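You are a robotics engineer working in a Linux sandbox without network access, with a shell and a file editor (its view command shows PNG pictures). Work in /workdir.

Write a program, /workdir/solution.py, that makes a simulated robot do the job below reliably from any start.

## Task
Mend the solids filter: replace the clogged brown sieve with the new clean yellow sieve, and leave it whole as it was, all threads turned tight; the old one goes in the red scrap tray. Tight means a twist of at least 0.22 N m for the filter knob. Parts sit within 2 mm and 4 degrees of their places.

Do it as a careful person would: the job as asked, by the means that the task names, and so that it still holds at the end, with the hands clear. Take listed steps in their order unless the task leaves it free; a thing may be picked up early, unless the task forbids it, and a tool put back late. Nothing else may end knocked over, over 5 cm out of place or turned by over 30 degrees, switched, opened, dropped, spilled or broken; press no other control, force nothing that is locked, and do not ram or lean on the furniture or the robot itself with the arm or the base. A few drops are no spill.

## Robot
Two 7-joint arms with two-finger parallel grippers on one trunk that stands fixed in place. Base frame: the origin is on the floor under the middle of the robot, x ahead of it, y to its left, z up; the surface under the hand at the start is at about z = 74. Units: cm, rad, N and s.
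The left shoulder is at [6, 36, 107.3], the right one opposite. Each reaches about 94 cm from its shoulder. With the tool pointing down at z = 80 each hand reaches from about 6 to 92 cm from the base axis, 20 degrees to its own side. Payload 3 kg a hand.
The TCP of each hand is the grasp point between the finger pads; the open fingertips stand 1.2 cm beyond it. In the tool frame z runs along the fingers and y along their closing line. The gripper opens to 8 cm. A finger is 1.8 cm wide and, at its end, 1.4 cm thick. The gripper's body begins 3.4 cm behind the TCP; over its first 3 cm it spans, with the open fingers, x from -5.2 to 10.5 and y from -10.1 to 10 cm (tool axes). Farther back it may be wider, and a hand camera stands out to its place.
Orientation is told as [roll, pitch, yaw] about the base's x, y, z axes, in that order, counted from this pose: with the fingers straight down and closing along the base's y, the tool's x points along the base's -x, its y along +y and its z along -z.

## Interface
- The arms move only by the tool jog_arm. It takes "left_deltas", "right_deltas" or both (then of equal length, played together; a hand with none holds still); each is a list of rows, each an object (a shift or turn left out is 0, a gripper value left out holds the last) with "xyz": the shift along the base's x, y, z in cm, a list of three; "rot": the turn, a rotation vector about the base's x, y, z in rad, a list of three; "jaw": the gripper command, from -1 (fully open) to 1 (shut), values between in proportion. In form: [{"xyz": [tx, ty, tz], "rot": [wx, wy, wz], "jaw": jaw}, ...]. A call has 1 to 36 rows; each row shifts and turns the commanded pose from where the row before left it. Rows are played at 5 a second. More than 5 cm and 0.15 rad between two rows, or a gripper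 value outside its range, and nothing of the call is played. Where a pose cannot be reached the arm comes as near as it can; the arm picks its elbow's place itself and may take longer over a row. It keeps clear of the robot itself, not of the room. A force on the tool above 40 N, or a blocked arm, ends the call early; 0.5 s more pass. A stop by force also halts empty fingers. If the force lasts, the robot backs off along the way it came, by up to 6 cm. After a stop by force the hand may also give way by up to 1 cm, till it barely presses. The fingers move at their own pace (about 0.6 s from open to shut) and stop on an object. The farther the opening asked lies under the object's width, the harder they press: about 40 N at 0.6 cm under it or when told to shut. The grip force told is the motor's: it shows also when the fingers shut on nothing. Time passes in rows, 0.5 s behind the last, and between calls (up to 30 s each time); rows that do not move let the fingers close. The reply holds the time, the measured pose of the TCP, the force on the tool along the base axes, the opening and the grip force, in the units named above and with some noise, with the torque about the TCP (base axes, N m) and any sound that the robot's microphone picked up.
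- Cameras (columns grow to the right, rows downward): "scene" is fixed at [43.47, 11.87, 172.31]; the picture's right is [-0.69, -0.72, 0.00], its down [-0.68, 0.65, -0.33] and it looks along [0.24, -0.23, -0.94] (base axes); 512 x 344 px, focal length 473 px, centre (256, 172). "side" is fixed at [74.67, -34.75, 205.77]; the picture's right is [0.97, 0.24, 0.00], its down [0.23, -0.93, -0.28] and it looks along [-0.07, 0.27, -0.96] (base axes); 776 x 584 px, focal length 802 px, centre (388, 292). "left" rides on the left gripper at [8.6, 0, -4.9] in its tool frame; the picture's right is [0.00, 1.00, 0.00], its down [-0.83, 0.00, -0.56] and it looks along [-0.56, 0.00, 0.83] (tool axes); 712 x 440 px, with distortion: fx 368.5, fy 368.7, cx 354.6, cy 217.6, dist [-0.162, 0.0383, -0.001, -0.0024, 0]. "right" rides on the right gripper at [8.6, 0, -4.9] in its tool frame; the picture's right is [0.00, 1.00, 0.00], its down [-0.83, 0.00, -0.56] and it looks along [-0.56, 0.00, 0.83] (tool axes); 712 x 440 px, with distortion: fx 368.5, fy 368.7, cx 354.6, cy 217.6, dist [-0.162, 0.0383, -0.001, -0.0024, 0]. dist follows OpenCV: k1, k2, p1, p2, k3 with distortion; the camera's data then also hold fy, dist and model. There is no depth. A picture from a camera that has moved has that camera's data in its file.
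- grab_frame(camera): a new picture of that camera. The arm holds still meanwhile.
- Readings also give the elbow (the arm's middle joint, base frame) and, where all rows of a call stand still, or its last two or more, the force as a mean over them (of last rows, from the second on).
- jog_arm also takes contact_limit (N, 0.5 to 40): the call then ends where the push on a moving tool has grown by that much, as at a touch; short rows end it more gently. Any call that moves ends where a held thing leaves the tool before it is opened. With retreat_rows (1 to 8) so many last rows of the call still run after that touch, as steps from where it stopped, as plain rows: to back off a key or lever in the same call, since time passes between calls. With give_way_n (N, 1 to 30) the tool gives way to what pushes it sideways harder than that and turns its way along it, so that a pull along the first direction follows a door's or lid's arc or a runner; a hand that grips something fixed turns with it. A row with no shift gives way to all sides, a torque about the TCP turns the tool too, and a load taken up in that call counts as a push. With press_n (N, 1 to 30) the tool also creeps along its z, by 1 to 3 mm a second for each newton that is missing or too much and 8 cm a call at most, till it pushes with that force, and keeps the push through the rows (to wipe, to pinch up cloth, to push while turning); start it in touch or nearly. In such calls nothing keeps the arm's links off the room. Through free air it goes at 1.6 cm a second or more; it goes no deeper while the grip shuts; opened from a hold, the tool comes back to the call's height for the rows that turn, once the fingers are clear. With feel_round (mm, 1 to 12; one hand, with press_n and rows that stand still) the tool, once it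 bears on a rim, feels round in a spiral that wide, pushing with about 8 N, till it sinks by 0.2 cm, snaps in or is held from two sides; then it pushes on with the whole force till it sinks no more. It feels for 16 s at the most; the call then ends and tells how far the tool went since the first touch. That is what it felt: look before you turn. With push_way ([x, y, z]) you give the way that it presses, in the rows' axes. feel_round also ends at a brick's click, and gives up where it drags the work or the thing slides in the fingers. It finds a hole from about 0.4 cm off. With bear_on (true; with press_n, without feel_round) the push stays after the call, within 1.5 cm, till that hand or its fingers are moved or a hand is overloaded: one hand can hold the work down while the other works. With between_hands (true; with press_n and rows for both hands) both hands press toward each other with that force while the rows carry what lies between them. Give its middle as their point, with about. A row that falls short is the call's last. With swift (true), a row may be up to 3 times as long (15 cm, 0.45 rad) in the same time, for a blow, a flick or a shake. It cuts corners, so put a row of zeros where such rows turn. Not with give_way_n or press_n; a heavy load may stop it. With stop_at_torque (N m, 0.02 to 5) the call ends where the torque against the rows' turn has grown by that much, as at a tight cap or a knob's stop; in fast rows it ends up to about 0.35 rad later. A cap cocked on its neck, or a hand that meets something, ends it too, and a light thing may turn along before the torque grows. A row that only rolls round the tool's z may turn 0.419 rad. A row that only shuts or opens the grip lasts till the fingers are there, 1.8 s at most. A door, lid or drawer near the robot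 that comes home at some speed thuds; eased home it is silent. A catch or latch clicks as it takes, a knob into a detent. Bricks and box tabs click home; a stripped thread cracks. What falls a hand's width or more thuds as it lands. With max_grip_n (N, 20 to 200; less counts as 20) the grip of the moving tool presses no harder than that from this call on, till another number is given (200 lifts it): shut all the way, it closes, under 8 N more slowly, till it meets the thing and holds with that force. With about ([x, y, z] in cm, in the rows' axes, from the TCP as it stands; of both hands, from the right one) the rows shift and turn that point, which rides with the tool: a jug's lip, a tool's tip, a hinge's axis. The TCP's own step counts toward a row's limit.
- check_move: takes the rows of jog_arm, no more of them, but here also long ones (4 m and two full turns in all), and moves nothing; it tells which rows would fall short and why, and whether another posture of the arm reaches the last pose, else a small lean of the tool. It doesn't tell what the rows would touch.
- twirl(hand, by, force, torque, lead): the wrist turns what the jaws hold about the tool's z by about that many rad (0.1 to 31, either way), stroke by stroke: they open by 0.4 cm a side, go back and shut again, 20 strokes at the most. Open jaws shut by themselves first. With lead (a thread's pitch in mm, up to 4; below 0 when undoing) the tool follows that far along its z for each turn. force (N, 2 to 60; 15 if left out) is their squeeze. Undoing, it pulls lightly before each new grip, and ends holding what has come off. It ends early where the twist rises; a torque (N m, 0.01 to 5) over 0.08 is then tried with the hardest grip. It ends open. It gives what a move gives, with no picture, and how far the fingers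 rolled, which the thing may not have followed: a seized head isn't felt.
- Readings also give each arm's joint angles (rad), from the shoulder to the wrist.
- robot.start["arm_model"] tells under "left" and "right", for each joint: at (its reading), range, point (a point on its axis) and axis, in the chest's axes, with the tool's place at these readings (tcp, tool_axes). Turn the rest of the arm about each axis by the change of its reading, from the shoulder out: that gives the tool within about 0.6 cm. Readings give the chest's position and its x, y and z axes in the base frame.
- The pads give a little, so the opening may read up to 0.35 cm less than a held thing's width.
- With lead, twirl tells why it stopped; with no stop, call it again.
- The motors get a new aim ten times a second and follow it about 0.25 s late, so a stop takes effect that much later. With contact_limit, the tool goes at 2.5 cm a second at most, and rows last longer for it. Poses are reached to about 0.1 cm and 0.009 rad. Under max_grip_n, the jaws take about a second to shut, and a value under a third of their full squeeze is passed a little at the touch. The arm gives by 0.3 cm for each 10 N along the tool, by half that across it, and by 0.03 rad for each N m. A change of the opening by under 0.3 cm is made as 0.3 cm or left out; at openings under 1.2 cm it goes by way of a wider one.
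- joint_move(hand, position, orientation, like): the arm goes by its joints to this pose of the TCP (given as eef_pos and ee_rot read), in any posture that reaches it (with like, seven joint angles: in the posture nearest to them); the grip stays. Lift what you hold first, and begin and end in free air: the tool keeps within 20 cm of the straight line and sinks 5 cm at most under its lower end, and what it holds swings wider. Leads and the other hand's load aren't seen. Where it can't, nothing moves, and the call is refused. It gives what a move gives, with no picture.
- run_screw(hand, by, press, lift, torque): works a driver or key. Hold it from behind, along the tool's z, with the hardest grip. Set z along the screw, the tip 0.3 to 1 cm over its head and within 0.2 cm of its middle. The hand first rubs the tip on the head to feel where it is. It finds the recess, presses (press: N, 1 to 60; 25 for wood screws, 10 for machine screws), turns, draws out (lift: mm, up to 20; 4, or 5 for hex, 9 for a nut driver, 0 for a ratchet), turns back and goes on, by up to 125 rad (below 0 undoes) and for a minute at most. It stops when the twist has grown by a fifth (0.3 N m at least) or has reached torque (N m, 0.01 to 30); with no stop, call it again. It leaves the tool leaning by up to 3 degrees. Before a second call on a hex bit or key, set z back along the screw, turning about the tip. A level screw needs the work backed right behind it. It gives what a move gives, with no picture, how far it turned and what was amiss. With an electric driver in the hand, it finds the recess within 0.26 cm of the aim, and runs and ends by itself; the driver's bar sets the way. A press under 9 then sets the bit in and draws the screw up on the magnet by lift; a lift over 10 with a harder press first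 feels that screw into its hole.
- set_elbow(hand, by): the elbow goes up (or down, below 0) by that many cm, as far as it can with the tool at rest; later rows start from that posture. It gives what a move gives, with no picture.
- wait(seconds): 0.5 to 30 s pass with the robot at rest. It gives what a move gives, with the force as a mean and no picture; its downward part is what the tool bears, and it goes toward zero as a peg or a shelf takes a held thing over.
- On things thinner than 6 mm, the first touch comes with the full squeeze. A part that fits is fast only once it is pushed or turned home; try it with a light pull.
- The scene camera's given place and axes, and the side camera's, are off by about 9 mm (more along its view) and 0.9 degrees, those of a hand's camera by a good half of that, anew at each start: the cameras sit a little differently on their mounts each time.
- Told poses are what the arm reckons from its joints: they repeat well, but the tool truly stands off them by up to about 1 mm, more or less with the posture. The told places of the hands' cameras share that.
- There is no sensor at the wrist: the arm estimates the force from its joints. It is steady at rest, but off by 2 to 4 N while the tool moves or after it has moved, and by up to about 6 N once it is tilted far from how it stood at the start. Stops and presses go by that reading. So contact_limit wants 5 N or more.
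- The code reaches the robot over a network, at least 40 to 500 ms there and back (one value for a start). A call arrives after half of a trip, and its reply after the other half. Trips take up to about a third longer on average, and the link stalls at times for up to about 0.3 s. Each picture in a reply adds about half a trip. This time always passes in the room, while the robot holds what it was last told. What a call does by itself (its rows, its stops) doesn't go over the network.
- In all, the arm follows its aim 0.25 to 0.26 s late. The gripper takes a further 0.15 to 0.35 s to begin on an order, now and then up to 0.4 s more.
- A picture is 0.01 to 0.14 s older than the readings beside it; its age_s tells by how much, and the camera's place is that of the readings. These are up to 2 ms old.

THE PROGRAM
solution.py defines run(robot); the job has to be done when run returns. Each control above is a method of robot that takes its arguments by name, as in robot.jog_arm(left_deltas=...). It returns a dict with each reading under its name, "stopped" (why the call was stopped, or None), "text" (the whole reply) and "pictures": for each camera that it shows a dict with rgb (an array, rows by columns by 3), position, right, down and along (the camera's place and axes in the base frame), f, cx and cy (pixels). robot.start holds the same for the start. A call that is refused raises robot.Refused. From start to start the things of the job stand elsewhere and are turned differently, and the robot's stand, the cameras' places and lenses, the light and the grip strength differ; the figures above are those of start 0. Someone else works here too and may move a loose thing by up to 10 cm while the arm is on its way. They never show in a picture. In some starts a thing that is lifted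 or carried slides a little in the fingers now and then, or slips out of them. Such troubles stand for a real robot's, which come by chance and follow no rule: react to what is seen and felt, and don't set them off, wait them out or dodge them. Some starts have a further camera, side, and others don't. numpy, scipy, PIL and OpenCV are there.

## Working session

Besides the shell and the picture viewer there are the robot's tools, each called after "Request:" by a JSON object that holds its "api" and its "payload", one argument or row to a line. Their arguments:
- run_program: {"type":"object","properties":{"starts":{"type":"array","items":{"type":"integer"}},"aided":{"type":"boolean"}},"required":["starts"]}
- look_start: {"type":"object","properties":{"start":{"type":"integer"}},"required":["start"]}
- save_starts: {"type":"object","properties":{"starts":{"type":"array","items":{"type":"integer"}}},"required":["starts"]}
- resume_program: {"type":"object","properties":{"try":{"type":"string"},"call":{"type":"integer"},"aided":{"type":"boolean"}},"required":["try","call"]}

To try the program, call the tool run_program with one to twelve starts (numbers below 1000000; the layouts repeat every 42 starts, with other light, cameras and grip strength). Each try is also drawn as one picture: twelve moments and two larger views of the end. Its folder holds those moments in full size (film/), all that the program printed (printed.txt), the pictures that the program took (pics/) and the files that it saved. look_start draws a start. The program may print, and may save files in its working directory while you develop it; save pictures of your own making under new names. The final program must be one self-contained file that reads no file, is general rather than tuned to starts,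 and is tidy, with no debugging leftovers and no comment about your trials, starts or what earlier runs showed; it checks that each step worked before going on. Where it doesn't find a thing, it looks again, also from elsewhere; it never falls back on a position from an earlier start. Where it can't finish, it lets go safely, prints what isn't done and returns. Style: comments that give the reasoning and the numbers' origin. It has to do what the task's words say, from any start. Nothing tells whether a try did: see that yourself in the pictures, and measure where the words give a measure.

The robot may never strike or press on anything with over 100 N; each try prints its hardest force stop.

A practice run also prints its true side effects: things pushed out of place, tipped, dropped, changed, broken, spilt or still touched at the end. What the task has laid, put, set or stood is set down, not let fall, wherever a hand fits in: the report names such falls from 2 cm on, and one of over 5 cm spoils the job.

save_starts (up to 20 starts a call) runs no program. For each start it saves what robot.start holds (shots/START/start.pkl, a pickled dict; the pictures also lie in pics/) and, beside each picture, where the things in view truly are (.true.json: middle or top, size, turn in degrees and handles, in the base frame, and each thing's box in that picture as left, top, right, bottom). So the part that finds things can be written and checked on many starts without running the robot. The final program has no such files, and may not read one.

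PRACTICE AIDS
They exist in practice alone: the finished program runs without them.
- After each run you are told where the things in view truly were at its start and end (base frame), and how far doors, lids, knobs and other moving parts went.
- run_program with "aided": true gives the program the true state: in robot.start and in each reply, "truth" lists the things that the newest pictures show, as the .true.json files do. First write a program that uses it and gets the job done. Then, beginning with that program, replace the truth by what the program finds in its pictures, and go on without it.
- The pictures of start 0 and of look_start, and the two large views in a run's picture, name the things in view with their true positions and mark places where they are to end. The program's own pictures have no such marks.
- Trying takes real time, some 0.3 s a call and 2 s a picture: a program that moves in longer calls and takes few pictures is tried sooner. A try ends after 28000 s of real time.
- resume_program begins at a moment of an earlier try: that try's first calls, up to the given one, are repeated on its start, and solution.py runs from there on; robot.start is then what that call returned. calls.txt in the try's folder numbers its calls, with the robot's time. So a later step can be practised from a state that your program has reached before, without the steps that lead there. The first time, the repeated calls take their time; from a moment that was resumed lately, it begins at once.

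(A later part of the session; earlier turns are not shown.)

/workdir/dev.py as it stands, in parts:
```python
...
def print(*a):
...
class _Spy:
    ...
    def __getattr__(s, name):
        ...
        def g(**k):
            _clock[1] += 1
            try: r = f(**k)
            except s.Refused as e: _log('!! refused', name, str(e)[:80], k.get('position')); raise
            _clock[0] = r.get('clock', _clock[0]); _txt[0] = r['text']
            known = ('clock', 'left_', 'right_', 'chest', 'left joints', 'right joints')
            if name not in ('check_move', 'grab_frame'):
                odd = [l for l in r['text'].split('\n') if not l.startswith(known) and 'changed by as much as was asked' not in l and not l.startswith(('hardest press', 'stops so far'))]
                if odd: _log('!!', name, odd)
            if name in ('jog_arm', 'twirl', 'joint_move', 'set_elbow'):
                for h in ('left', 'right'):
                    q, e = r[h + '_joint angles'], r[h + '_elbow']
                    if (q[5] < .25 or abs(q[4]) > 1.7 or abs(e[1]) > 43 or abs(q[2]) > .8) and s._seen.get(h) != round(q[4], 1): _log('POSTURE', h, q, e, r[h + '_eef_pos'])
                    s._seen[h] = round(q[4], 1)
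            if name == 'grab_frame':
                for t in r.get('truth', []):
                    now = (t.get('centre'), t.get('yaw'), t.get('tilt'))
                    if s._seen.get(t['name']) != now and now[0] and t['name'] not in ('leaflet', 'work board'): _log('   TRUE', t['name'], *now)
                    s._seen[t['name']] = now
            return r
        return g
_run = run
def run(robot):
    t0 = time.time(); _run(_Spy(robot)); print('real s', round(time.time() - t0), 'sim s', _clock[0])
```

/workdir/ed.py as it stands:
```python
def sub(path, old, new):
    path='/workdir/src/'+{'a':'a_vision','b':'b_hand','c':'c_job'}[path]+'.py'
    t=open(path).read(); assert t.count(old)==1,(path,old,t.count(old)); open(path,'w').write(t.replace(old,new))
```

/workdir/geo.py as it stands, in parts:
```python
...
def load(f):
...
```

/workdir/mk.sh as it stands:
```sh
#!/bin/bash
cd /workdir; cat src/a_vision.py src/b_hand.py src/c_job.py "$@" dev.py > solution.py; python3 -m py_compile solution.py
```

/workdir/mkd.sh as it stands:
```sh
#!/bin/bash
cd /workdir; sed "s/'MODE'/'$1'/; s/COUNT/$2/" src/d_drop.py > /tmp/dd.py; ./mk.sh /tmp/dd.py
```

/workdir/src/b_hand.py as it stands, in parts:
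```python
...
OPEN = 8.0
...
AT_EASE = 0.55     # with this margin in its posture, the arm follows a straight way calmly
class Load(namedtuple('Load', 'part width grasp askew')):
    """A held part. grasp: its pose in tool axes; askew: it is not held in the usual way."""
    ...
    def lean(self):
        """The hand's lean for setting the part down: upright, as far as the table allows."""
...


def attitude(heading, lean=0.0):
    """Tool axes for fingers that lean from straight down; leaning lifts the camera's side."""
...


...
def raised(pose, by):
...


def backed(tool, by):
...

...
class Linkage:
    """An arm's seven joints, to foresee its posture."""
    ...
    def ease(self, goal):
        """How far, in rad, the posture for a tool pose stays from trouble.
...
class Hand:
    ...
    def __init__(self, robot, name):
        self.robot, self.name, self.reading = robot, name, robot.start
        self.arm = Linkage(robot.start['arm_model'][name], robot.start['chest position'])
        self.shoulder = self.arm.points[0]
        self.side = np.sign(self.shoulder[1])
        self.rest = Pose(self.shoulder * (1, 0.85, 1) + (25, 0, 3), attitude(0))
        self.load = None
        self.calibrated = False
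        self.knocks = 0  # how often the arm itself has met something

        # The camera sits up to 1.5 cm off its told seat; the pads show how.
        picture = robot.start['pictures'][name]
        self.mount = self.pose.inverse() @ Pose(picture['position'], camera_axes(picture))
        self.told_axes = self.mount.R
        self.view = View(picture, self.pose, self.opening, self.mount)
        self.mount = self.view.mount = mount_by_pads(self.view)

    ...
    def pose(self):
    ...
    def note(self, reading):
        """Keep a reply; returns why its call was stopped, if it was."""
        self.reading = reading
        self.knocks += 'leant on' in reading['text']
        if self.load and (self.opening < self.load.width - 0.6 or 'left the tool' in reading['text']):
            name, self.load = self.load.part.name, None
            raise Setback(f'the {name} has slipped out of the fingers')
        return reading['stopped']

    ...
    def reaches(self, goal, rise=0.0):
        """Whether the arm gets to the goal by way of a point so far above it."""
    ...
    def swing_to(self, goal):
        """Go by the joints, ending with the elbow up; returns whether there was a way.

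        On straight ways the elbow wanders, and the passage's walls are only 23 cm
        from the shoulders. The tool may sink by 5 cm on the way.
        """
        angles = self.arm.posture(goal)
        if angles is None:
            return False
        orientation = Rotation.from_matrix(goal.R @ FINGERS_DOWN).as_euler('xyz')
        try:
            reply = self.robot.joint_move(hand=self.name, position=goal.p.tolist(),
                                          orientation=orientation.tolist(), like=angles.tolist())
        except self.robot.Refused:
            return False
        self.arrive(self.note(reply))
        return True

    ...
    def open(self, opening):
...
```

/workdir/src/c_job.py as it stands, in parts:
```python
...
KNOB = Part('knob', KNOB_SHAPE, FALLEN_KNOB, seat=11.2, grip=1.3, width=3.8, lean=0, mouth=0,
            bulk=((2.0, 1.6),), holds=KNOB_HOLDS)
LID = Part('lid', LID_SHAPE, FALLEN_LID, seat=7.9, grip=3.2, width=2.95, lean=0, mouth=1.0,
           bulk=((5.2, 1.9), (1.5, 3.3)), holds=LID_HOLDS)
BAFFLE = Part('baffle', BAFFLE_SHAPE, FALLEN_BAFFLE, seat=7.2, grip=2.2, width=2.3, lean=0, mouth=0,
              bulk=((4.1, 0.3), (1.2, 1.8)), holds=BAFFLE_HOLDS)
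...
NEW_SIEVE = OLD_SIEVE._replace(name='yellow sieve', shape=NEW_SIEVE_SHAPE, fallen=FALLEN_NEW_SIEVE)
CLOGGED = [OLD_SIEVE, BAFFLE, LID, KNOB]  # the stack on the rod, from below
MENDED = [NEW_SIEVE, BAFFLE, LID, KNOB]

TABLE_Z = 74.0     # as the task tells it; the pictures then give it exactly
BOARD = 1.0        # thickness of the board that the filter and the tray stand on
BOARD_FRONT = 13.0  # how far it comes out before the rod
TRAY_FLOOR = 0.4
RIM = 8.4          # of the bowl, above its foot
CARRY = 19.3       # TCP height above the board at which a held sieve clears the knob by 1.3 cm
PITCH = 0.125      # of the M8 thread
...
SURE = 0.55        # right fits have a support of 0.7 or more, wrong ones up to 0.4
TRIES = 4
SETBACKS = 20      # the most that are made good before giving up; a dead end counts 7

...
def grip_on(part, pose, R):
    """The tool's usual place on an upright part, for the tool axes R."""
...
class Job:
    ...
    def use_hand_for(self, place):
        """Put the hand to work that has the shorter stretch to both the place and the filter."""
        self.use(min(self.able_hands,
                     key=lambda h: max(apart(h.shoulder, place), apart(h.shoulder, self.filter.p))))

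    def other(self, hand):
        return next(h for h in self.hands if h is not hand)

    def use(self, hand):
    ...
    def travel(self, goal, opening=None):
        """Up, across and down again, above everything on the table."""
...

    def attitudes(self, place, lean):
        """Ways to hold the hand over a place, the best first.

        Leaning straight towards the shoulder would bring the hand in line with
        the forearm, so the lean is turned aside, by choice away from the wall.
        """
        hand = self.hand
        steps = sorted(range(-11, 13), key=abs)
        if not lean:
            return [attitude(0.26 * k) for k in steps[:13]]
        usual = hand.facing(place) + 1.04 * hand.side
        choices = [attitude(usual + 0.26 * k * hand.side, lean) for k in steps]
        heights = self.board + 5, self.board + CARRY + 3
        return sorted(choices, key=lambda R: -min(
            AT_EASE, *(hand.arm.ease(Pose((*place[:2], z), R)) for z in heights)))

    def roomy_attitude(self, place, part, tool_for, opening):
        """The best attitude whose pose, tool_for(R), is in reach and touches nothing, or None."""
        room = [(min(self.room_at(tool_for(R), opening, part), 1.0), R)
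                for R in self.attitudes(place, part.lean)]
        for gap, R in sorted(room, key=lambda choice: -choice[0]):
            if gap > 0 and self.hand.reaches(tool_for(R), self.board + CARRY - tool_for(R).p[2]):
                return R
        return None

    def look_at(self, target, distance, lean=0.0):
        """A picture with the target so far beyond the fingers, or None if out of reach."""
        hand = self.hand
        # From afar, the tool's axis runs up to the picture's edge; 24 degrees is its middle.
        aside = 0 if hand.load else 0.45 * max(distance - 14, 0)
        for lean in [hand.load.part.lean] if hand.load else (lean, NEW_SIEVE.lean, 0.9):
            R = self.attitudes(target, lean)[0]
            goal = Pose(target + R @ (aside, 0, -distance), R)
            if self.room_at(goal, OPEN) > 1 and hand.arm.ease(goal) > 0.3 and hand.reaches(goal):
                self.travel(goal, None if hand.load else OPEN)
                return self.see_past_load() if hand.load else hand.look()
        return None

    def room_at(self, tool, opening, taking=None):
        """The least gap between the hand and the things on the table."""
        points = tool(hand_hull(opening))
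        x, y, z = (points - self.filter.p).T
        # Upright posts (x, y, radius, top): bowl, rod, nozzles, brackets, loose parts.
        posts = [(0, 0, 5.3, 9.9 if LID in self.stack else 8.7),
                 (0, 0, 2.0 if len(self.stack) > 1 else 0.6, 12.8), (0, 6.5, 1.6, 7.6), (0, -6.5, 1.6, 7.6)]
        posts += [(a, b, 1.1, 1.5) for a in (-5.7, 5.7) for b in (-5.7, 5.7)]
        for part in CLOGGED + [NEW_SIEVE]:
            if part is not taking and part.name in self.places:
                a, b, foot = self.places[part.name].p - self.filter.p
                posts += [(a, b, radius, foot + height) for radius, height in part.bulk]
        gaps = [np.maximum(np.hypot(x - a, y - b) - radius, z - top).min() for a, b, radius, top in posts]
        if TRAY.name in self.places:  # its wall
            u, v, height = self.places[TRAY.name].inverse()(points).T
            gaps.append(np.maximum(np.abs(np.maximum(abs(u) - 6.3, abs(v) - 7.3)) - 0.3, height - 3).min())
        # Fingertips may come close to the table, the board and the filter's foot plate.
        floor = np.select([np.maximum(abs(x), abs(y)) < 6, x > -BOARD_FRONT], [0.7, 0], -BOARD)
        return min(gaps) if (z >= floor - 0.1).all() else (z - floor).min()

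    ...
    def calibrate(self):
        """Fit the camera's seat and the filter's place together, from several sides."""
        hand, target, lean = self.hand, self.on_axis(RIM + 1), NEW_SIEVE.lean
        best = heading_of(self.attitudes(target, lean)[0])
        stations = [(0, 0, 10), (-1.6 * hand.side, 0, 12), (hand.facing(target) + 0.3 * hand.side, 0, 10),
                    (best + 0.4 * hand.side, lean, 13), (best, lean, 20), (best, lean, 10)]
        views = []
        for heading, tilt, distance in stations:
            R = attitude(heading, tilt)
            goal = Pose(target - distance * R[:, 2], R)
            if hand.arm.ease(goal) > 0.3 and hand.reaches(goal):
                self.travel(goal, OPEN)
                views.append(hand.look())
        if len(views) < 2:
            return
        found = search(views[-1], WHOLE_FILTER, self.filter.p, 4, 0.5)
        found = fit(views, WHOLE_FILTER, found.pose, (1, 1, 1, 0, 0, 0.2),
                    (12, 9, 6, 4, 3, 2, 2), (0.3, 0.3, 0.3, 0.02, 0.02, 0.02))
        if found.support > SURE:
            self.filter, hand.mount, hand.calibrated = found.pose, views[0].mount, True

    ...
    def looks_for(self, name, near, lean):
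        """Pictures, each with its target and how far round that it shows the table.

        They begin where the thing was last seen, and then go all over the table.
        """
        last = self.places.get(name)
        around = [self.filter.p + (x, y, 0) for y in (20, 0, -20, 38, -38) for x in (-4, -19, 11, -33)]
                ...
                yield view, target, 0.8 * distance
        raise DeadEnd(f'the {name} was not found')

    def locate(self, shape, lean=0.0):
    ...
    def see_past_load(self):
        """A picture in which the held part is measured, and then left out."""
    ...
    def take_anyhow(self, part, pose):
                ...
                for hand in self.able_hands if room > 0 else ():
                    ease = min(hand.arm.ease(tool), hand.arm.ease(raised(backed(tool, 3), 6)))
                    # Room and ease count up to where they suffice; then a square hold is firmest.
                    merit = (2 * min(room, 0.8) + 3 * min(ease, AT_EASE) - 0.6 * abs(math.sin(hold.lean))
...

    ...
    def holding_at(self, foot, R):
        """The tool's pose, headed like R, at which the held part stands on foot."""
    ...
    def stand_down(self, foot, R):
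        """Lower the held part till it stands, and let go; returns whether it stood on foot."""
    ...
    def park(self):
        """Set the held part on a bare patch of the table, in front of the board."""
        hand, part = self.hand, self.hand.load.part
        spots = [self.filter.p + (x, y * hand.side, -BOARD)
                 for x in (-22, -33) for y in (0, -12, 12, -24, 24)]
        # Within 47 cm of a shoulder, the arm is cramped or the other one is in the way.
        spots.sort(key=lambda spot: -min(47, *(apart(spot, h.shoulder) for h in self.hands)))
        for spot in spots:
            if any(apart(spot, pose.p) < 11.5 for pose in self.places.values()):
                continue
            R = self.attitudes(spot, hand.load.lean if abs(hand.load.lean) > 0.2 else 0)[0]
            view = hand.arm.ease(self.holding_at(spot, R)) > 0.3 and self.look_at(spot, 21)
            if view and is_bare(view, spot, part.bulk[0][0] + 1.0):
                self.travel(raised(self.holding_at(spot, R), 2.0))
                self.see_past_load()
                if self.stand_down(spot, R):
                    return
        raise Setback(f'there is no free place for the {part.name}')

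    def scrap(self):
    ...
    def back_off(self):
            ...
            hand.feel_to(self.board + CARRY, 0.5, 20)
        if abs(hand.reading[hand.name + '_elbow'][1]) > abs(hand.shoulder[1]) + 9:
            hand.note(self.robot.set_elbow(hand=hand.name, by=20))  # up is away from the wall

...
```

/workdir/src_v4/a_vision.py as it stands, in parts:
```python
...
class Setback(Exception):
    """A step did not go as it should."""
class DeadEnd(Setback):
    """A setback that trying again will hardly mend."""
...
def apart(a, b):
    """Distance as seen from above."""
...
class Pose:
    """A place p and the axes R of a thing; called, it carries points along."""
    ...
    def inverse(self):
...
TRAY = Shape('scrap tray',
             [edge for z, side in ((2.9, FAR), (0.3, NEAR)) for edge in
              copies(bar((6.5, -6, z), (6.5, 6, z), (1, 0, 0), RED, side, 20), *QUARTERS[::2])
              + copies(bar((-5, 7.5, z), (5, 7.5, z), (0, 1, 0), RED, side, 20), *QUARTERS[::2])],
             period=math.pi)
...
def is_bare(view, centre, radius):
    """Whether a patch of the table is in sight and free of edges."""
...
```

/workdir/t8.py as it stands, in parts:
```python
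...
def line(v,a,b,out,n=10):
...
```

View /workdir/v/a.png

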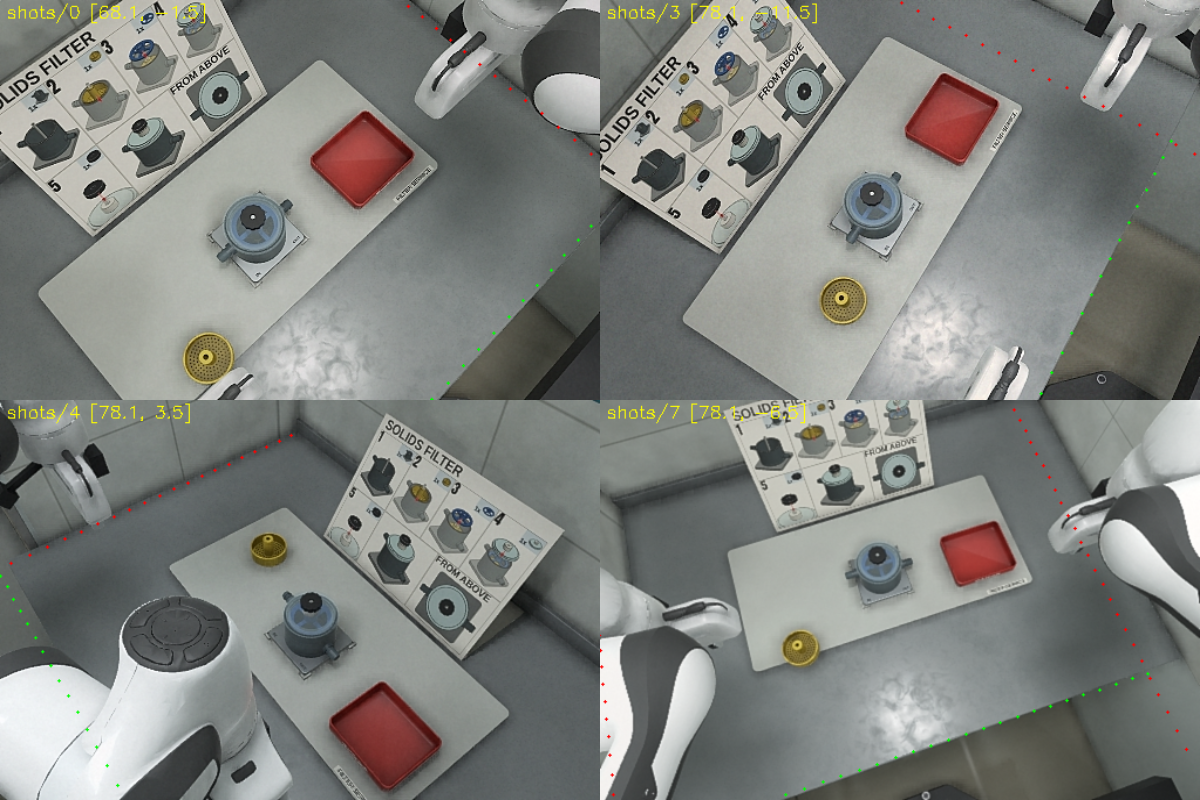

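```bash
cd /workdir && cat > t31.py <<'E'
import pickle, json, glob, numpy as np, cv2
# top-down rectification at table height, median over starts with the same filter y
groups={}
for d in sorted(glob.glob('shots/*'),key=lambda d:int(d.split('/')[1])):
    st=pickle.load(open(d+'/start.pkl','rb'))
    T=json.load(open(glob.glob(d+'/pics/*scene*.true.json')[0])); T=T if isinstance(T,list) else T.get('things',T)
    f=[t for t in T if 'bowl' in t['name'] or 'knob' in t['name']]
    if not f: continue
    c=f[0].get('centre') or f[0].get('middle')
    for cam in('scene','side'):
        if cam not in st['pictures']: continue
        p=st['pictures'][cam]; im=np.asarray(p['rgb'])[...,::-1].astype(np.float32)
        A=np.stack([p[k] for k in('right','down','along')],1)
        X,Y=np.meshgrid(np.arange(50,-50,-.4)+c[0],np.arange(85,-85,-.3),indexing='ij')
        l=(np.stack([X,Y,74+0*X],-1)-p['position'])@A
        u,v=p['f']*l[...,0]/l[...,2]+p['cx'],p['f']*l[...,1]/l[...,2]+p['cy']
        r=cv2.remap(im,u.astype('f4'),v.astype('f4'),1,borderValue=(np.nan,)*3)
        groups.setdefault(round(c[1],1),[]).append(r)
tiles=[]
for y,g in sorted(groups.items()):
    m=np.nan_to_num(np.nanmedian(g,0)).astype(np.uint8).copy()
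    for yy in range(-80,81,10):
        u=int((85-yy)/.3); cv2.line(m,(u,0),(u,12),(0,0,255)); cv2.putText(m,str(yy),(u-10,24),0,.35,(0,255,255),1)
    cv2.putText(m,f'filter y {y} n{len(g)}',(200,240),0,.5,(0,255,255),1); tiles.append(m)
cv2.imwrite('v/a.png',np.vstack([np.hstack(tiles[:2]),np.hstack(tiles[2:4])]))
E
python3 t31.py 2>/dev/null
```

```text
(no output)
```

View /workdir/v/a.png

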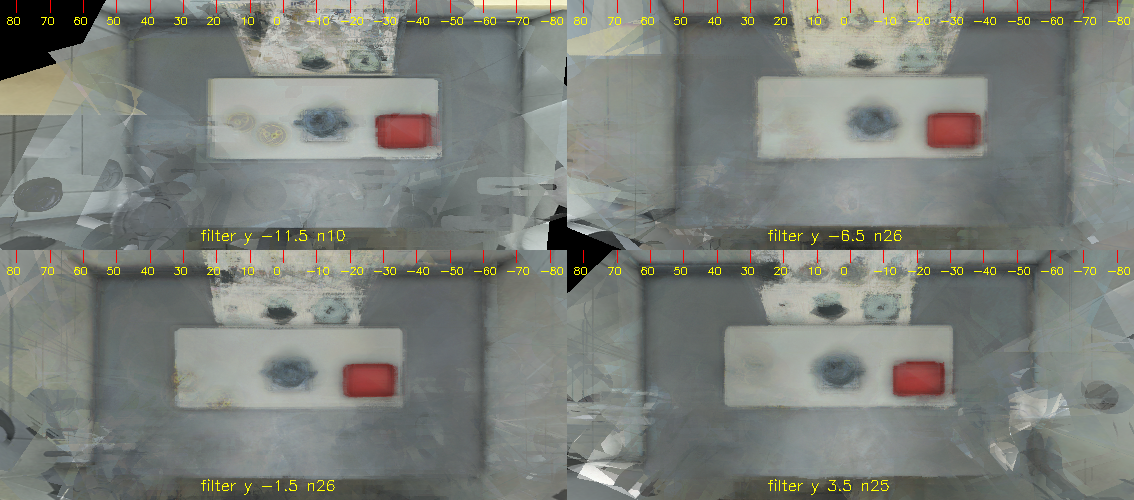

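```bash
cd /workdir && cat > t32.py <<'E'
import pickle, numpy as np
exec(open('src/a_vision.py').read()+open('src/b_hand.py').read())
st=pickle.load(open('shots/1/start.pkl','rb'))
arms={n:Linkage(st['arm_model'][n],st['chest position']) for n in('left','right')}
def best(n,p,lean,zs):
    hs=np.arange(-6,7)*.26 if not lean else np.arange(24)*.26
    return max(min(arms[n].ease(Pose((*p,z),attitude(h,lean))) for z in zs) for h in hs)
for x in(63.1,68.1,73.1,78.1):
    print(x,' | '.join(' '.join(f"{arms[n].ease(Pose((x,y,87),attitude(0))):.2f}/{best(n,(x,y),.58,(80,97)):.2f}" for n in arms) for y in(-11.5,-6.5,-1.5,3.5)))
print('right hand, upright, z=76')
for x in(33,37,41,46,51,56):
    print(x,' '.join(f"{y}:{arms['right'].ease(Pose((x,y,76),attitude(0))):.2f}" for y in range(-36,25,6)))
print('right hand, lean, z=79')
for x in(33,41,46):
    print(x,' '.join(f"{y}:{best('right',(x,y),.58,(80,97)):.2f}" for y in range(-36,25,6)))
E
OMP_NUM_THREADS=1 python3 t32.py; grep -h "!!" runs/026_*/log.txt | grep -v refused | cut -d' ' -f2- | sed 's/[0-9.]\+/N/g; s/^ *//; s/#N *//; s/^N *//' | sort | uniq -c | sort -rn | cut -c1-220 | head; sed -n '/ #375 /,/ #377 /p' runs/028_start318/log.txt | cut -c1-200 | head
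```

```text
63.1 0.86/0.84 0.71/1.12 | 0.89/0.95 0.75/1.08 | 0.83/0.99 0.80/1.04 | 0.78/1.07 0.85/0.96
68.1 0.54/0.74 0.80/1.03 | 0.79/0.85 0.84/1.01 | 0.93/0.85 0.89/0.94 | 0.87/0.95 0.90/0.90
73.1 -1.00/0.62 0.90/0.94 | 0.39/0.72 0.92/0.91 | 0.66/0.76 0.77/0.84 | 0.84/0.83 0.57/0.77
78.1 -1.00/0.41 0.72/0.84 | -1.00/0.54 0.57/0.76 | -1.00/0.63 0.30/0.72 | 0.43/0.68 -1.00/0.62
right hand, upright, z=76
33 -36:-0.15 -30:-0.13 -24:-0.09 -18:-0.03 -12:0.04 -6:0.12 0:0.20 6:0.29 12:0.38 18:0.49 24:0.61
37 -36:-0.06 -30:-0.05 -24:-0.02 -18:0.03 -12:0.09 -6:0.17 0:0.24 6:0.33 12:0.42 18:0.53 24:0.65
41 -36:0.02 -30:0.03 -24:0.05 -18:0.10 -12:0.15 -6:0.22 0:0.29 6:0.38 12:0.47 18:0.57 24:0.70
46 -36:0.11 -30:0.12 -24:0.14 -18:0.18 -12:0.23 -6:0.29 0:0.36 6:0.44 12:0.53 18:0.64 24:0.77
51 -36:0.20 -30:0.21 -24:0.23 -18:0.26 -12:0.31 -6:0.37 0:0.43 6:0.51 12:0.61 18:0.72 24:0.74
56 -36:0.29 -30:0.30 -24:0.32 -18:0.35 -12:0.39 -6:0.45 0:0.51 6:0.60 12:0.69 18:0.81 24:0.46
right hand, lean, z=79
33 -36:0.61 -30:0.63 -24:0.69 -18:0.79 -12:0.91 -6:1.03 0:1.11 6:1.20 12:1.24 18:1.15 24:1.01
41 -36:0.87 -30:0.89 -24:0.94 -18:1.02 -12:1.07 -6:1.13 0:1.21 6:1.23 12:1.18 18:1.08 24:1.00
46 -36:1.03 -30:1.03 -24:1.06 -18:1.09 -12:1.14 -6:1.20 0:1.25 6:1.19 12:1.11 18:1.04 24:0.89
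     24 !! twirl ['fingers rolled: N', 'strokes: N']
     24 !! twirl ['fingers rolled: N', 'strokes: N', 'stopped: the twist at the wrist rose to the torque asked for']
      3 !! jog_arm ['the right tool went since the first touch: [-N, -N, -N]', 'stopped in row N (right hand): it sank and bears again, or is held from two sides; the commanded pose is now the measured one']
      1 !! jog_arm ['the right tool went since the first touch: [N, -N, N]', 'stopped in row N (right hand): it sank and bears again, or is held from two sides; the commanded pose is now the measured one']
      1 !! jog_arm ['the right tool went since the first touch: [N, -N, -N]', 'stopped in row N (right hand): it sank and bears again, or is held from two sides; the commanded pose is now the measured one']
      1 !! jog_arm ['the left tool went since the first touch: [-N, N, -N]', 'stopped in row N (left hand): it sank and bears again, or is held from two sides; the commanded pose is now the measured one']
      1 !! jog_arm ['stopped in row N (right hand): the held thing left the tool; the commanded pose is now the measured one']
      1 !! jog_arm ['stopped in row N (left hand): the held thing left the tool; the commanded pose is now the measured one']
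      1 !! jog_arm ['heard: thud', 'stopped in row N (right hand): the held thing left the tool; the commanded pose is now the measured one']
 690.7 #375   swing_to <[ 46.     0.   100.07] y0.000 t3.142> -> True | at [45.98, 0.07, 100.02] [-0.001, 0.0, 0.003] F[1.7, -2.4, 0.4] T[0.04, 0.2, 0.04] w2.01
 690.7 #375  > park
 692.4 #377   !! jog_arm ['heard: thud', 'stopped in row 6 (right hand): the held thing left the tool; the commanded pose is now the measured one']
```

```bash
cd /workdir && cat > e2.py <<'E'
from ed import sub
sub('b', '''        On straight ways the elbow wanders, and the passage's walls are only 23 cm
        from the shoulders. The tool may sink by 5 cm on the way.
''', '''        On straight ways the elbow wanders, and a side wall may be only 10 cm
        from the shoulder. The tool may sink by 5 cm on the way.
''')
sub('b', '''        self.knocks = 0  # how often the arm itself has met something
''', '''        self.knocks = 0  # how often the arm has run into something
''')
sub('b', '''        self.knocks += 'leant on' in reading['text']
''', '''        self.knocks += 'leant on' in reading['text'] or 'passed its limit' in reading['text']
''')
sub('c', '''BOARD_FRONT = 13.0  # how far it comes out before the rod
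''', '''BOARD_FRONT = 13.0  # how far it comes out before the rod
BOARD_BACK = 19.0  # and behind it, where the leaflet stands
WALLS = 58.5       # from the rod to either side wall
''')
sub('c', '''        """Put the hand to work that has the shorter stretch to both the place and the filter."""
        self.use(min(self.able_hands,
                     key=lambda h: max(apart(h.shoulder, place), apart(h.shoulder, self.filter.p))))
''', '''        """Put the hand to work that has the shorter stretch to both the place and the filter."""
        def stretch(hand):
            return (apart(place, self.other(hand).rest.p) < HANDS_APART,
                    max(apart(hand.shoulder, place), apart(hand.shoulder, self.filter.p)))

        self.use(min(self.able_hands, key=stretch))
''')
sub('c', '''TRIES = 4
''', '''HANDS_APART = 22   # each hand spans 10.5 cm round its axis
TRIES = 4
''')
sub('c', '''    def attitudes(self, place, lean):
''', '''    def keeps_clear(self, hand, tool):
        """Whether fingers and wrist stay off the trunk, the leaflet, the walls and the other hand."""
        return all(15 < p[0] < self.filter.p[0] + BOARD_BACK
                   and abs(p[1] - self.filter.p[1]) < WALLS - 13.5  # the hand's span and 3 cm
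                   and apart(p, self.other(hand).rest.p) > HANDS_APART
                   for p in (tool.p, backed(tool, 22).p))

    def ease(self, hand, tool):
        return hand.arm.ease(tool) if self.keeps_clear(hand, tool) else -1.0

    def attitudes(self, place, lean):
''')
sub('c', '''            AT_EASE, *(hand.arm.ease(Pose((*place[:2], z), R)) for z in heights)))
''', '''            AT_EASE, *(self.ease(hand, Pose((*place[:2], z), R)) for z in heights)))
''')
sub('c', '''            if gap > 0 and self.hand.reaches(tool_for(R), self.board + CARRY - tool_for(R).p[2]):
                return R
''', '''            tool = tool_for(R)
            if (gap > 0 and self.keeps_clear(self.hand, tool)
                    and self.hand.reaches(tool, self.board + CARRY - tool.p[2])):
                return R
''')
sub('c', '''            if self.room_at(goal, OPEN) > 1 and hand.arm.ease(goal) > 0.3 and hand.reaches(goal):
''', '''            if self.room_at(goal, OPEN) > 1 and self.ease(hand, goal) > 0.3 and hand.reaches(goal):
''')
sub('c', '''            if hand.arm.ease(goal) > 0.3 and hand.reaches(goal):
                self.travel(goal, OPEN)
''', '''            if self.ease(hand, goal) > 0.3 and hand.reaches(goal):
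                self.travel(goal, OPEN)
''')
sub('c', '''                    ease = min(hand.arm.ease(tool), hand.arm.ease(raised(backed(tool, 3), 6)))
''', '''                    ease = min(self.ease(hand, tool), self.ease(hand, raised(backed(tool, 3), 6)))
''')
sub('c', '''        raise DeadEnd(f'the {name} was not found')
''', '''        raise DeadEnd(f'the {name} was not found within reach')
''')
sub('c', '''        spots = [self.filter.p + (x, y * hand.side, -BOARD)
                 for x in (-22, -33) for y in (0, -12, 12, -24, 24)]
        # Within 47 cm of a shoulder, the arm is cramped or the other one is in the way.
        spots.sort(key=lambda spot: -min(47, *(apart(spot, h.shoulder) for h in self.hands)))
        for spot in spots:
            if any(apart(spot, pose.p) < 11.5 for pose in self.places.values()):
                continue
            R = self.attitudes(spot, hand.load.lean if abs(hand.load.lean) > 0.2 else 0)[0]
            view = hand.arm.ease(self.holding_at(spot, R)) > 0.3 and self.look_at(spot, 21)
            if view and is_bare(view, spot, part.bulk[0][0] + 1.0):
                self.travel(raised(self.holding_at(spot, R), 2.0))
                self.see_past_load()
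                if self.stand_down(spot, R):
                    return
        raise Setback(f'there is no free place for the {part.name}')
''', '''        spots = [self.filter.p + (x, y, -BOARD)
                 for x in (-21.5, -32) for y in sorted(range(-36, 37, 3), key=abs)]
        # Near the shoulder the arm is cramped. The upright hand shows that, whatever the lean.
        spots.sort(key=lambda spot: -min(self.ease(hand, Pose(spot, attitude(0))), 0.3))
        # Each thing takes up its own radius and 2.5 cm for the fingers; the tray is 15 cm long.
        radius = part.bulk[0][0]
        taken = [(self.places[other.name].p, radius + other.bulk[0][0] + 2.5)
                 for other in PARTS if other.name in self.places]
        taken.append((self.places[TRAY.name].p, radius + 10))
        for spot in spots:
            if any(apart(spot, place) < within for place, within in taken):
                continue
            R = self.attitudes(spot, hand.load.lean if abs(hand.load.lean) > 0.2 else 0)[0]
            view = self.ease(hand, self.holding_at(spot, R)) > 0.08 and self.look_at(spot, 21)
            if view and is_bare(view, spot, radius + 1.0):
                self.travel(raised(self.holding_at(spot, R), 2.0))
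                self.see_past_load()
                if self.stand_down(spot, R):
                    return
            if view:
                taken.append((spot, 4))
        raise DeadEnd(f'there is no free place for the {part.name}')
''')
sub('c', '''MENDED = [NEW_SIEVE, BAFFLE, LID, KNOB]
''', '''MENDED = [NEW_SIEVE, BAFFLE, LID, KNOB]
PARTS = CLOGGED + [NEW_SIEVE]
''')
sub('c', '''        for part in CLOGGED + [NEW_SIEVE]:
''', '''        for part in PARTS:
''')
sub('c', '''> abs(hand.shoulder[1]) + 9:''', '''> abs(hand.shoulder[1]) + 4:''')
t=open('dev.py').read()
t=t.replace('''                    q, e = r[h + '_joint angles'], r[h + '_elbow']
''','''                    q, e = r[h + '_joint angles'], r[h + '_elbow']
                    if _J and _J[0].filter.p[0]: _W[0] = max(_W[0], (round(abs(e[1] - _J[0].filter.p[1]), 1), h, _clock[1]))
''').replace('''_run = run
''','''_run = run; _J = []; _W = [(0,)]; _init = Job.__init__
def _i2(j, r): _J.append(j); _init(j, r)
Job.__init__ = _i2
''').replace("'sim s', _clock[0])","'sim s', _clock[0], 'elbow', _W[0])")
open('dev.py','w').write(t)
E
python3 e2.py && ./mk.sh && cat > t33.py <<'E'
# offline: which park spots and which looks come out in each layout
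import pickle, numpy as np, types
exec(open('src/a_vision.py').read()+open('src/b_hand.py').read()+open('src/c_job.py').read())
st=pickle.load(open('shots/1/start.pkl','rb'))
job=Job(types.SimpleNamespace(start=st))
for h in job.hands: h.calibrated=True
job.retire=lambda:None
for x in(63.1,68.1,73.1,78.1):
  for y in(-11.5,-6.5,-1.5,3.5):
    job.filter=Pose((x,y,75)); job.places={TRAY.name:Pose((x-2.5,y-23.5,75))}
    job.use_hand_for(job.filter.p); h=job.hand; out=[]
    job.look_at=lambda *a:True; is_bare=lambda *a:True; job.travel=lambda *a:None; job.see_past_load=lambda:None
    def sd(spot,R):
        job.places[h.load.part.name]=Pose(spot); t=job.holding_at(spot,R)
        job.use_hand_for(spot); out.append(f"({spot[0]:.0f},{spot[1]:.1f}) e{job.ease(h,t):.2f} d{apart(spot,job.other(h).rest.p):.0f}{job.hand.name[0]}"); job.hand=h; return True
    job.stand_down=sd
    for p in(KNOB,LID,BAFFLE,NEW_SIEVE):
        t=grip_on(p,Pose((0,0,0)),attitude(0,p.lean)); h.load=Load(p,p.width,t.inverse(),False)
        try: job.park()
        except Setback as e: out.append('NONE')
    h.load=None
    print(x,y,h.name,*out)
E
OMP_NUM_THREADS=1 python3 t33.py
```

```text
63.1 -11.5 right (42,3.5) e0.34 d29r (31,6.5) e0.30 d24r (42,-5.5) e0.24 d38r (42,-17.5) e0.59 d49r
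63.1 -6.5 right (42,5.5) e0.37 d27r (31,8.5) e0.33 d22r (42,-3.5) e0.26 d36r (42,-15.5) e0.59 d47r
63.1 -1.5 right (42,4.5) e0.35 d28r (31,7.5) e0.32 d23r (42,-4.5) e0.25 d37r (42,-16.5) e0.59 d48r
63.1 3.5 left (42,-5.5) e0.36 d27l (31,-8.5) e0.33 d22l (42,3.5) e0.26 d36l (42,15.5) e0.60 d47l
68.1 -11.5 right (47,-2.5) e0.33 d37r (47,9.5) e0.52 d26r (36,3.5) e0.29 d28r (47,-11.5) e0.62 d45r
68.1 -6.5 right (47,-0.5) e0.35 d35r (47,11.5) e0.55 d25r (36,5.5) e0.32 d26r (47,-9.5) e0.62 d43r
68.1 -1.5 right (47,-1.5) e0.34 d36r (47,10.5) e0.54 d25r (36,4.5) e0.30 d27r (47,-10.5) e0.62 d44r
68.1 3.5 left (47,0.5) e0.35 d35l (47,-11.5) e0.55 d25l (36,-5.5) e0.32 d26l (47,9.5) e0.62 d43l
73.1 -11.5 right (52,-8.5) e0.34 d44r (52,3.5) e0.51 d34r (52,15.5) e0.68 d26r (41,9.5) e0.67 d23r
73.1 -6.5 right (52,-6.5) e0.36 d42r (52,5.5) e0.53 d32r (52,17.5) e0.72 d24r (52,-15.5) e0.63 d50r
73.1 -1.5 right (52,-1.5) e0.41 d38r (52,10.5) e0.61 d29r (52,22.5) e0.80 d22r (41,4.5) e1.26 d28r
73.1 3.5 left (52,3.5) e0.39 d40l (52,-8.5) e0.58 d30l (52,-20.5) e0.79 d23l (41,-2.5) e0.64 d30l
78.1 -11.5 right (57,-11.5) e0.39 d49r (57,0.5) e0.55 d40r (57,-20.5) e0.35 d57r (57,12.5) e0.60 d31r
78.1 -6.5 right (57,-6.5) e0.44 d45r (57,-18.5) e0.38 d55r (57,2.5) e0.56 d38r (57,14.5) e0.64 d30r
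78.1 -1.5 right (57,-1.5) e0.50 d41r (57,-13.5) e0.41 d51r (57,7.5) e0.63 d34r (57,19.5) e0.69 d28r
78.1 3.5 left (57,3.5) e0.47 d43l (57,-8.5) e0.66 d34l (57,12.5) e0.40 d50l (57,-20.5) e0.70 d28l
```

```bash
cd /workdir && grep -h "stand_down.*True" runs/02[3-8]_*/log.txt | sed 's/.*stand_down \[ *//; s/\].*//' | awk '$1<48{printf "%d,%d\n",$1+.5,$2+($2>0?.5:-.5)}' | sort -t, -k1,1n -k2,2n | uniq -c | tr '\n' ' '; echo; grep -h "would meet" runs/028_start31[16]/log.txt | cut -c1-200 | sort -k3 | uniq -f2 | head -4
```

```text
      1 35,6       1 41,-20       2 41,-9       1 41,-8       1 41,-6       1 41,3       1 41,6       1 41,15       2 41,18       1 46,-18       1 46,-14       1 46,-9       1 46,-8       4 46,-6       1 46,-2       1 46,0       1 46,4       2 46,6       1 46,10       2 46,12       1 46,15       2 46,18 
 579.8 #349     !! jog_arm ['right hand out of reach, approached as far as the arm can: row 1 (row 1: the arm would meet the other arm; short by 0.3 cm and 0.105 rad)']
 628.3 #377     !! jog_arm ['right hand out of reach, approached as far as the arm can: row 1 (row 1: the arm would meet the other arm; short by 0.3 cm and 0.122 rad)']
 430.4 #265     !! jog_arm ['right hand out of reach, approached as far as the arm can: row 1 (row 1: the arm would meet the other arm; short by 0.4 cm and 0.122 rad)']
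1122.5 #631     !! jog_arm ['right hand out of reach, approached as far as the arm can: row 1 (row 1: the arm would meet the other arm; short by 2.1 cm and 0.122 rad)']
```

```bash
cd /workdir && cat > e3.py <<'E'
from ed import sub
sub('c', '''        spots = [self.filter.p + (x, y, -BOARD)
                 for x in (-21.5, -32) for y in sorted(range(-36, 37, 3), key=abs)]
        # Near the shoulder the arm is cramped. The upright hand shows that, whatever the lean.
        spots.sort(key=lambda spot: -min(self.ease(hand, Pose(spot, attitude(0))), 0.3))
''', '''        # Two rows; within each, first the spots where an upright hand is least cramped.
        spots = [spot for x in (-21.5, -32) for spot in sorted(
            (self.filter.p + (x, y, -BOARD) for y in sorted(range(-36, 37, 3), key=abs)),
            key=lambda spot: -min(self.ease(hand, Pose(spot, attitude(0))), 0.4))]
''')
sub('c', "self.holding_at(spot, R)) > 0.08 and", "self.holding_at(spot, R)) > 0.12 and")
E
python3 e3.py; OMP_NUM_THREADS=1 python3 t33.py; ./mk.sh
```

```text
63.1 -11.5 right (42,9.5) e0.43 d24r (42,-2.5) e0.29 d35r (42,-14.5) e0.14 d46r (42,-47.5) e0.59 d79r
63.1 -6.5 right (42,8.5) e0.41 d24r (42,-3.5) e0.28 d36r (42,-15.5) e0.13 d47r (42,-27.5) e0.66 d59r
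63.1 -1.5 right (42,10.5) e0.44 d23r (42,-1.5) e0.31 d34r (42,-13.5) e0.15 d45r (42,-25.5) e0.59 d57r
63.1 3.5 left (42,-8.5) e0.41 d25l (42,3.5) e0.28 d36l (42,15.5) e0.13 d47l (42,27.5) e0.66 d59l
68.1 -11.5 right (47,6.5) e0.45 d29r (47,-5.5) e0.33 d39r (47,-17.5) e0.20 d51r (47,-47.5) e0.60 d80r
68.1 -6.5 right (47,5.5) e0.43 d30r (47,-6.5) e0.32 d40r (47,14.5) e0.59 d22r (47,-18.5) e0.60 d52r
68.1 -1.5 right (47,7.5) e0.46 d28r (47,-4.5) e0.34 d38r (47,-16.5) e0.20 d50r (47,-28.5) e0.60 d61r
68.1 3.5 left (47,-5.5) e0.43 d30l (47,6.5) e0.32 d40l (47,-14.5) e0.59 d22l (47,18.5) e0.60 d52l
73.1 -11.5 right (52,0.5) e0.44 d36r (52,12.5) e0.64 d27r (52,-8.5) e0.35 d44r (52,-20.5) e0.62 d55r
73.1 -6.5 right (52,-0.5) e0.43 d37r (52,11.5) e0.62 d28r (52,-9.5) e0.34 d45r (52,-21.5) e0.62 d56r
73.1 -1.5 right (52,1.5) e0.45 d36r (52,13.5) e0.66 d27r (52,-7.5) e0.36 d43r (52,-19.5) e0.62 d54r
73.1 3.5 left (52,0.5) e0.43 d37l (52,-11.5) e0.62 d28l (52,9.5) e0.34 d45l (52,21.5) e0.62 d56l
78.1 -11.5 right (57,-8.5) e0.42 d47r (57,3.5) e0.59 d37r (57,15.5) e0.77 d30r (57,-17.5) e0.65 d54r
78.1 -6.5 right (57,-6.5) e0.44 d45r (57,5.5) e0.61 d36r (57,17.5) e0.82 d29r (57,-15.5) e0.65 d53r
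78.1 -1.5 right (57,-1.5) e0.50 d41r (57,10.5) e0.69 d33r (57,22.5) e0.54 d27r (57,-10.5) e0.67 d48r
78.1 3.5 left (57,3.5) e0.47 d43l (57,-8.5) e0.66 d34l (57,-20.5) e0.68 d28l (57,12.5) e0.66 d50l
```

```bash
cd /workdir && cat > e4.py <<'E'
from ed import sub
sub('c', "SETBACKS = 20      # the most that are made good before giving up; a dead end counts 7", "SETBACKS = 20      # the most that are made good before giving up; a dead end counts 10")
sub('c', "setbacks += 7 if", "setbacks += 10 if")
sub('c', "if setbacks > SETBACKS or", "if setbacks >= SETBACKS or")
E
python3 e4.py; ./mkd.sh 0.75 2
```

```text
(no output)
```

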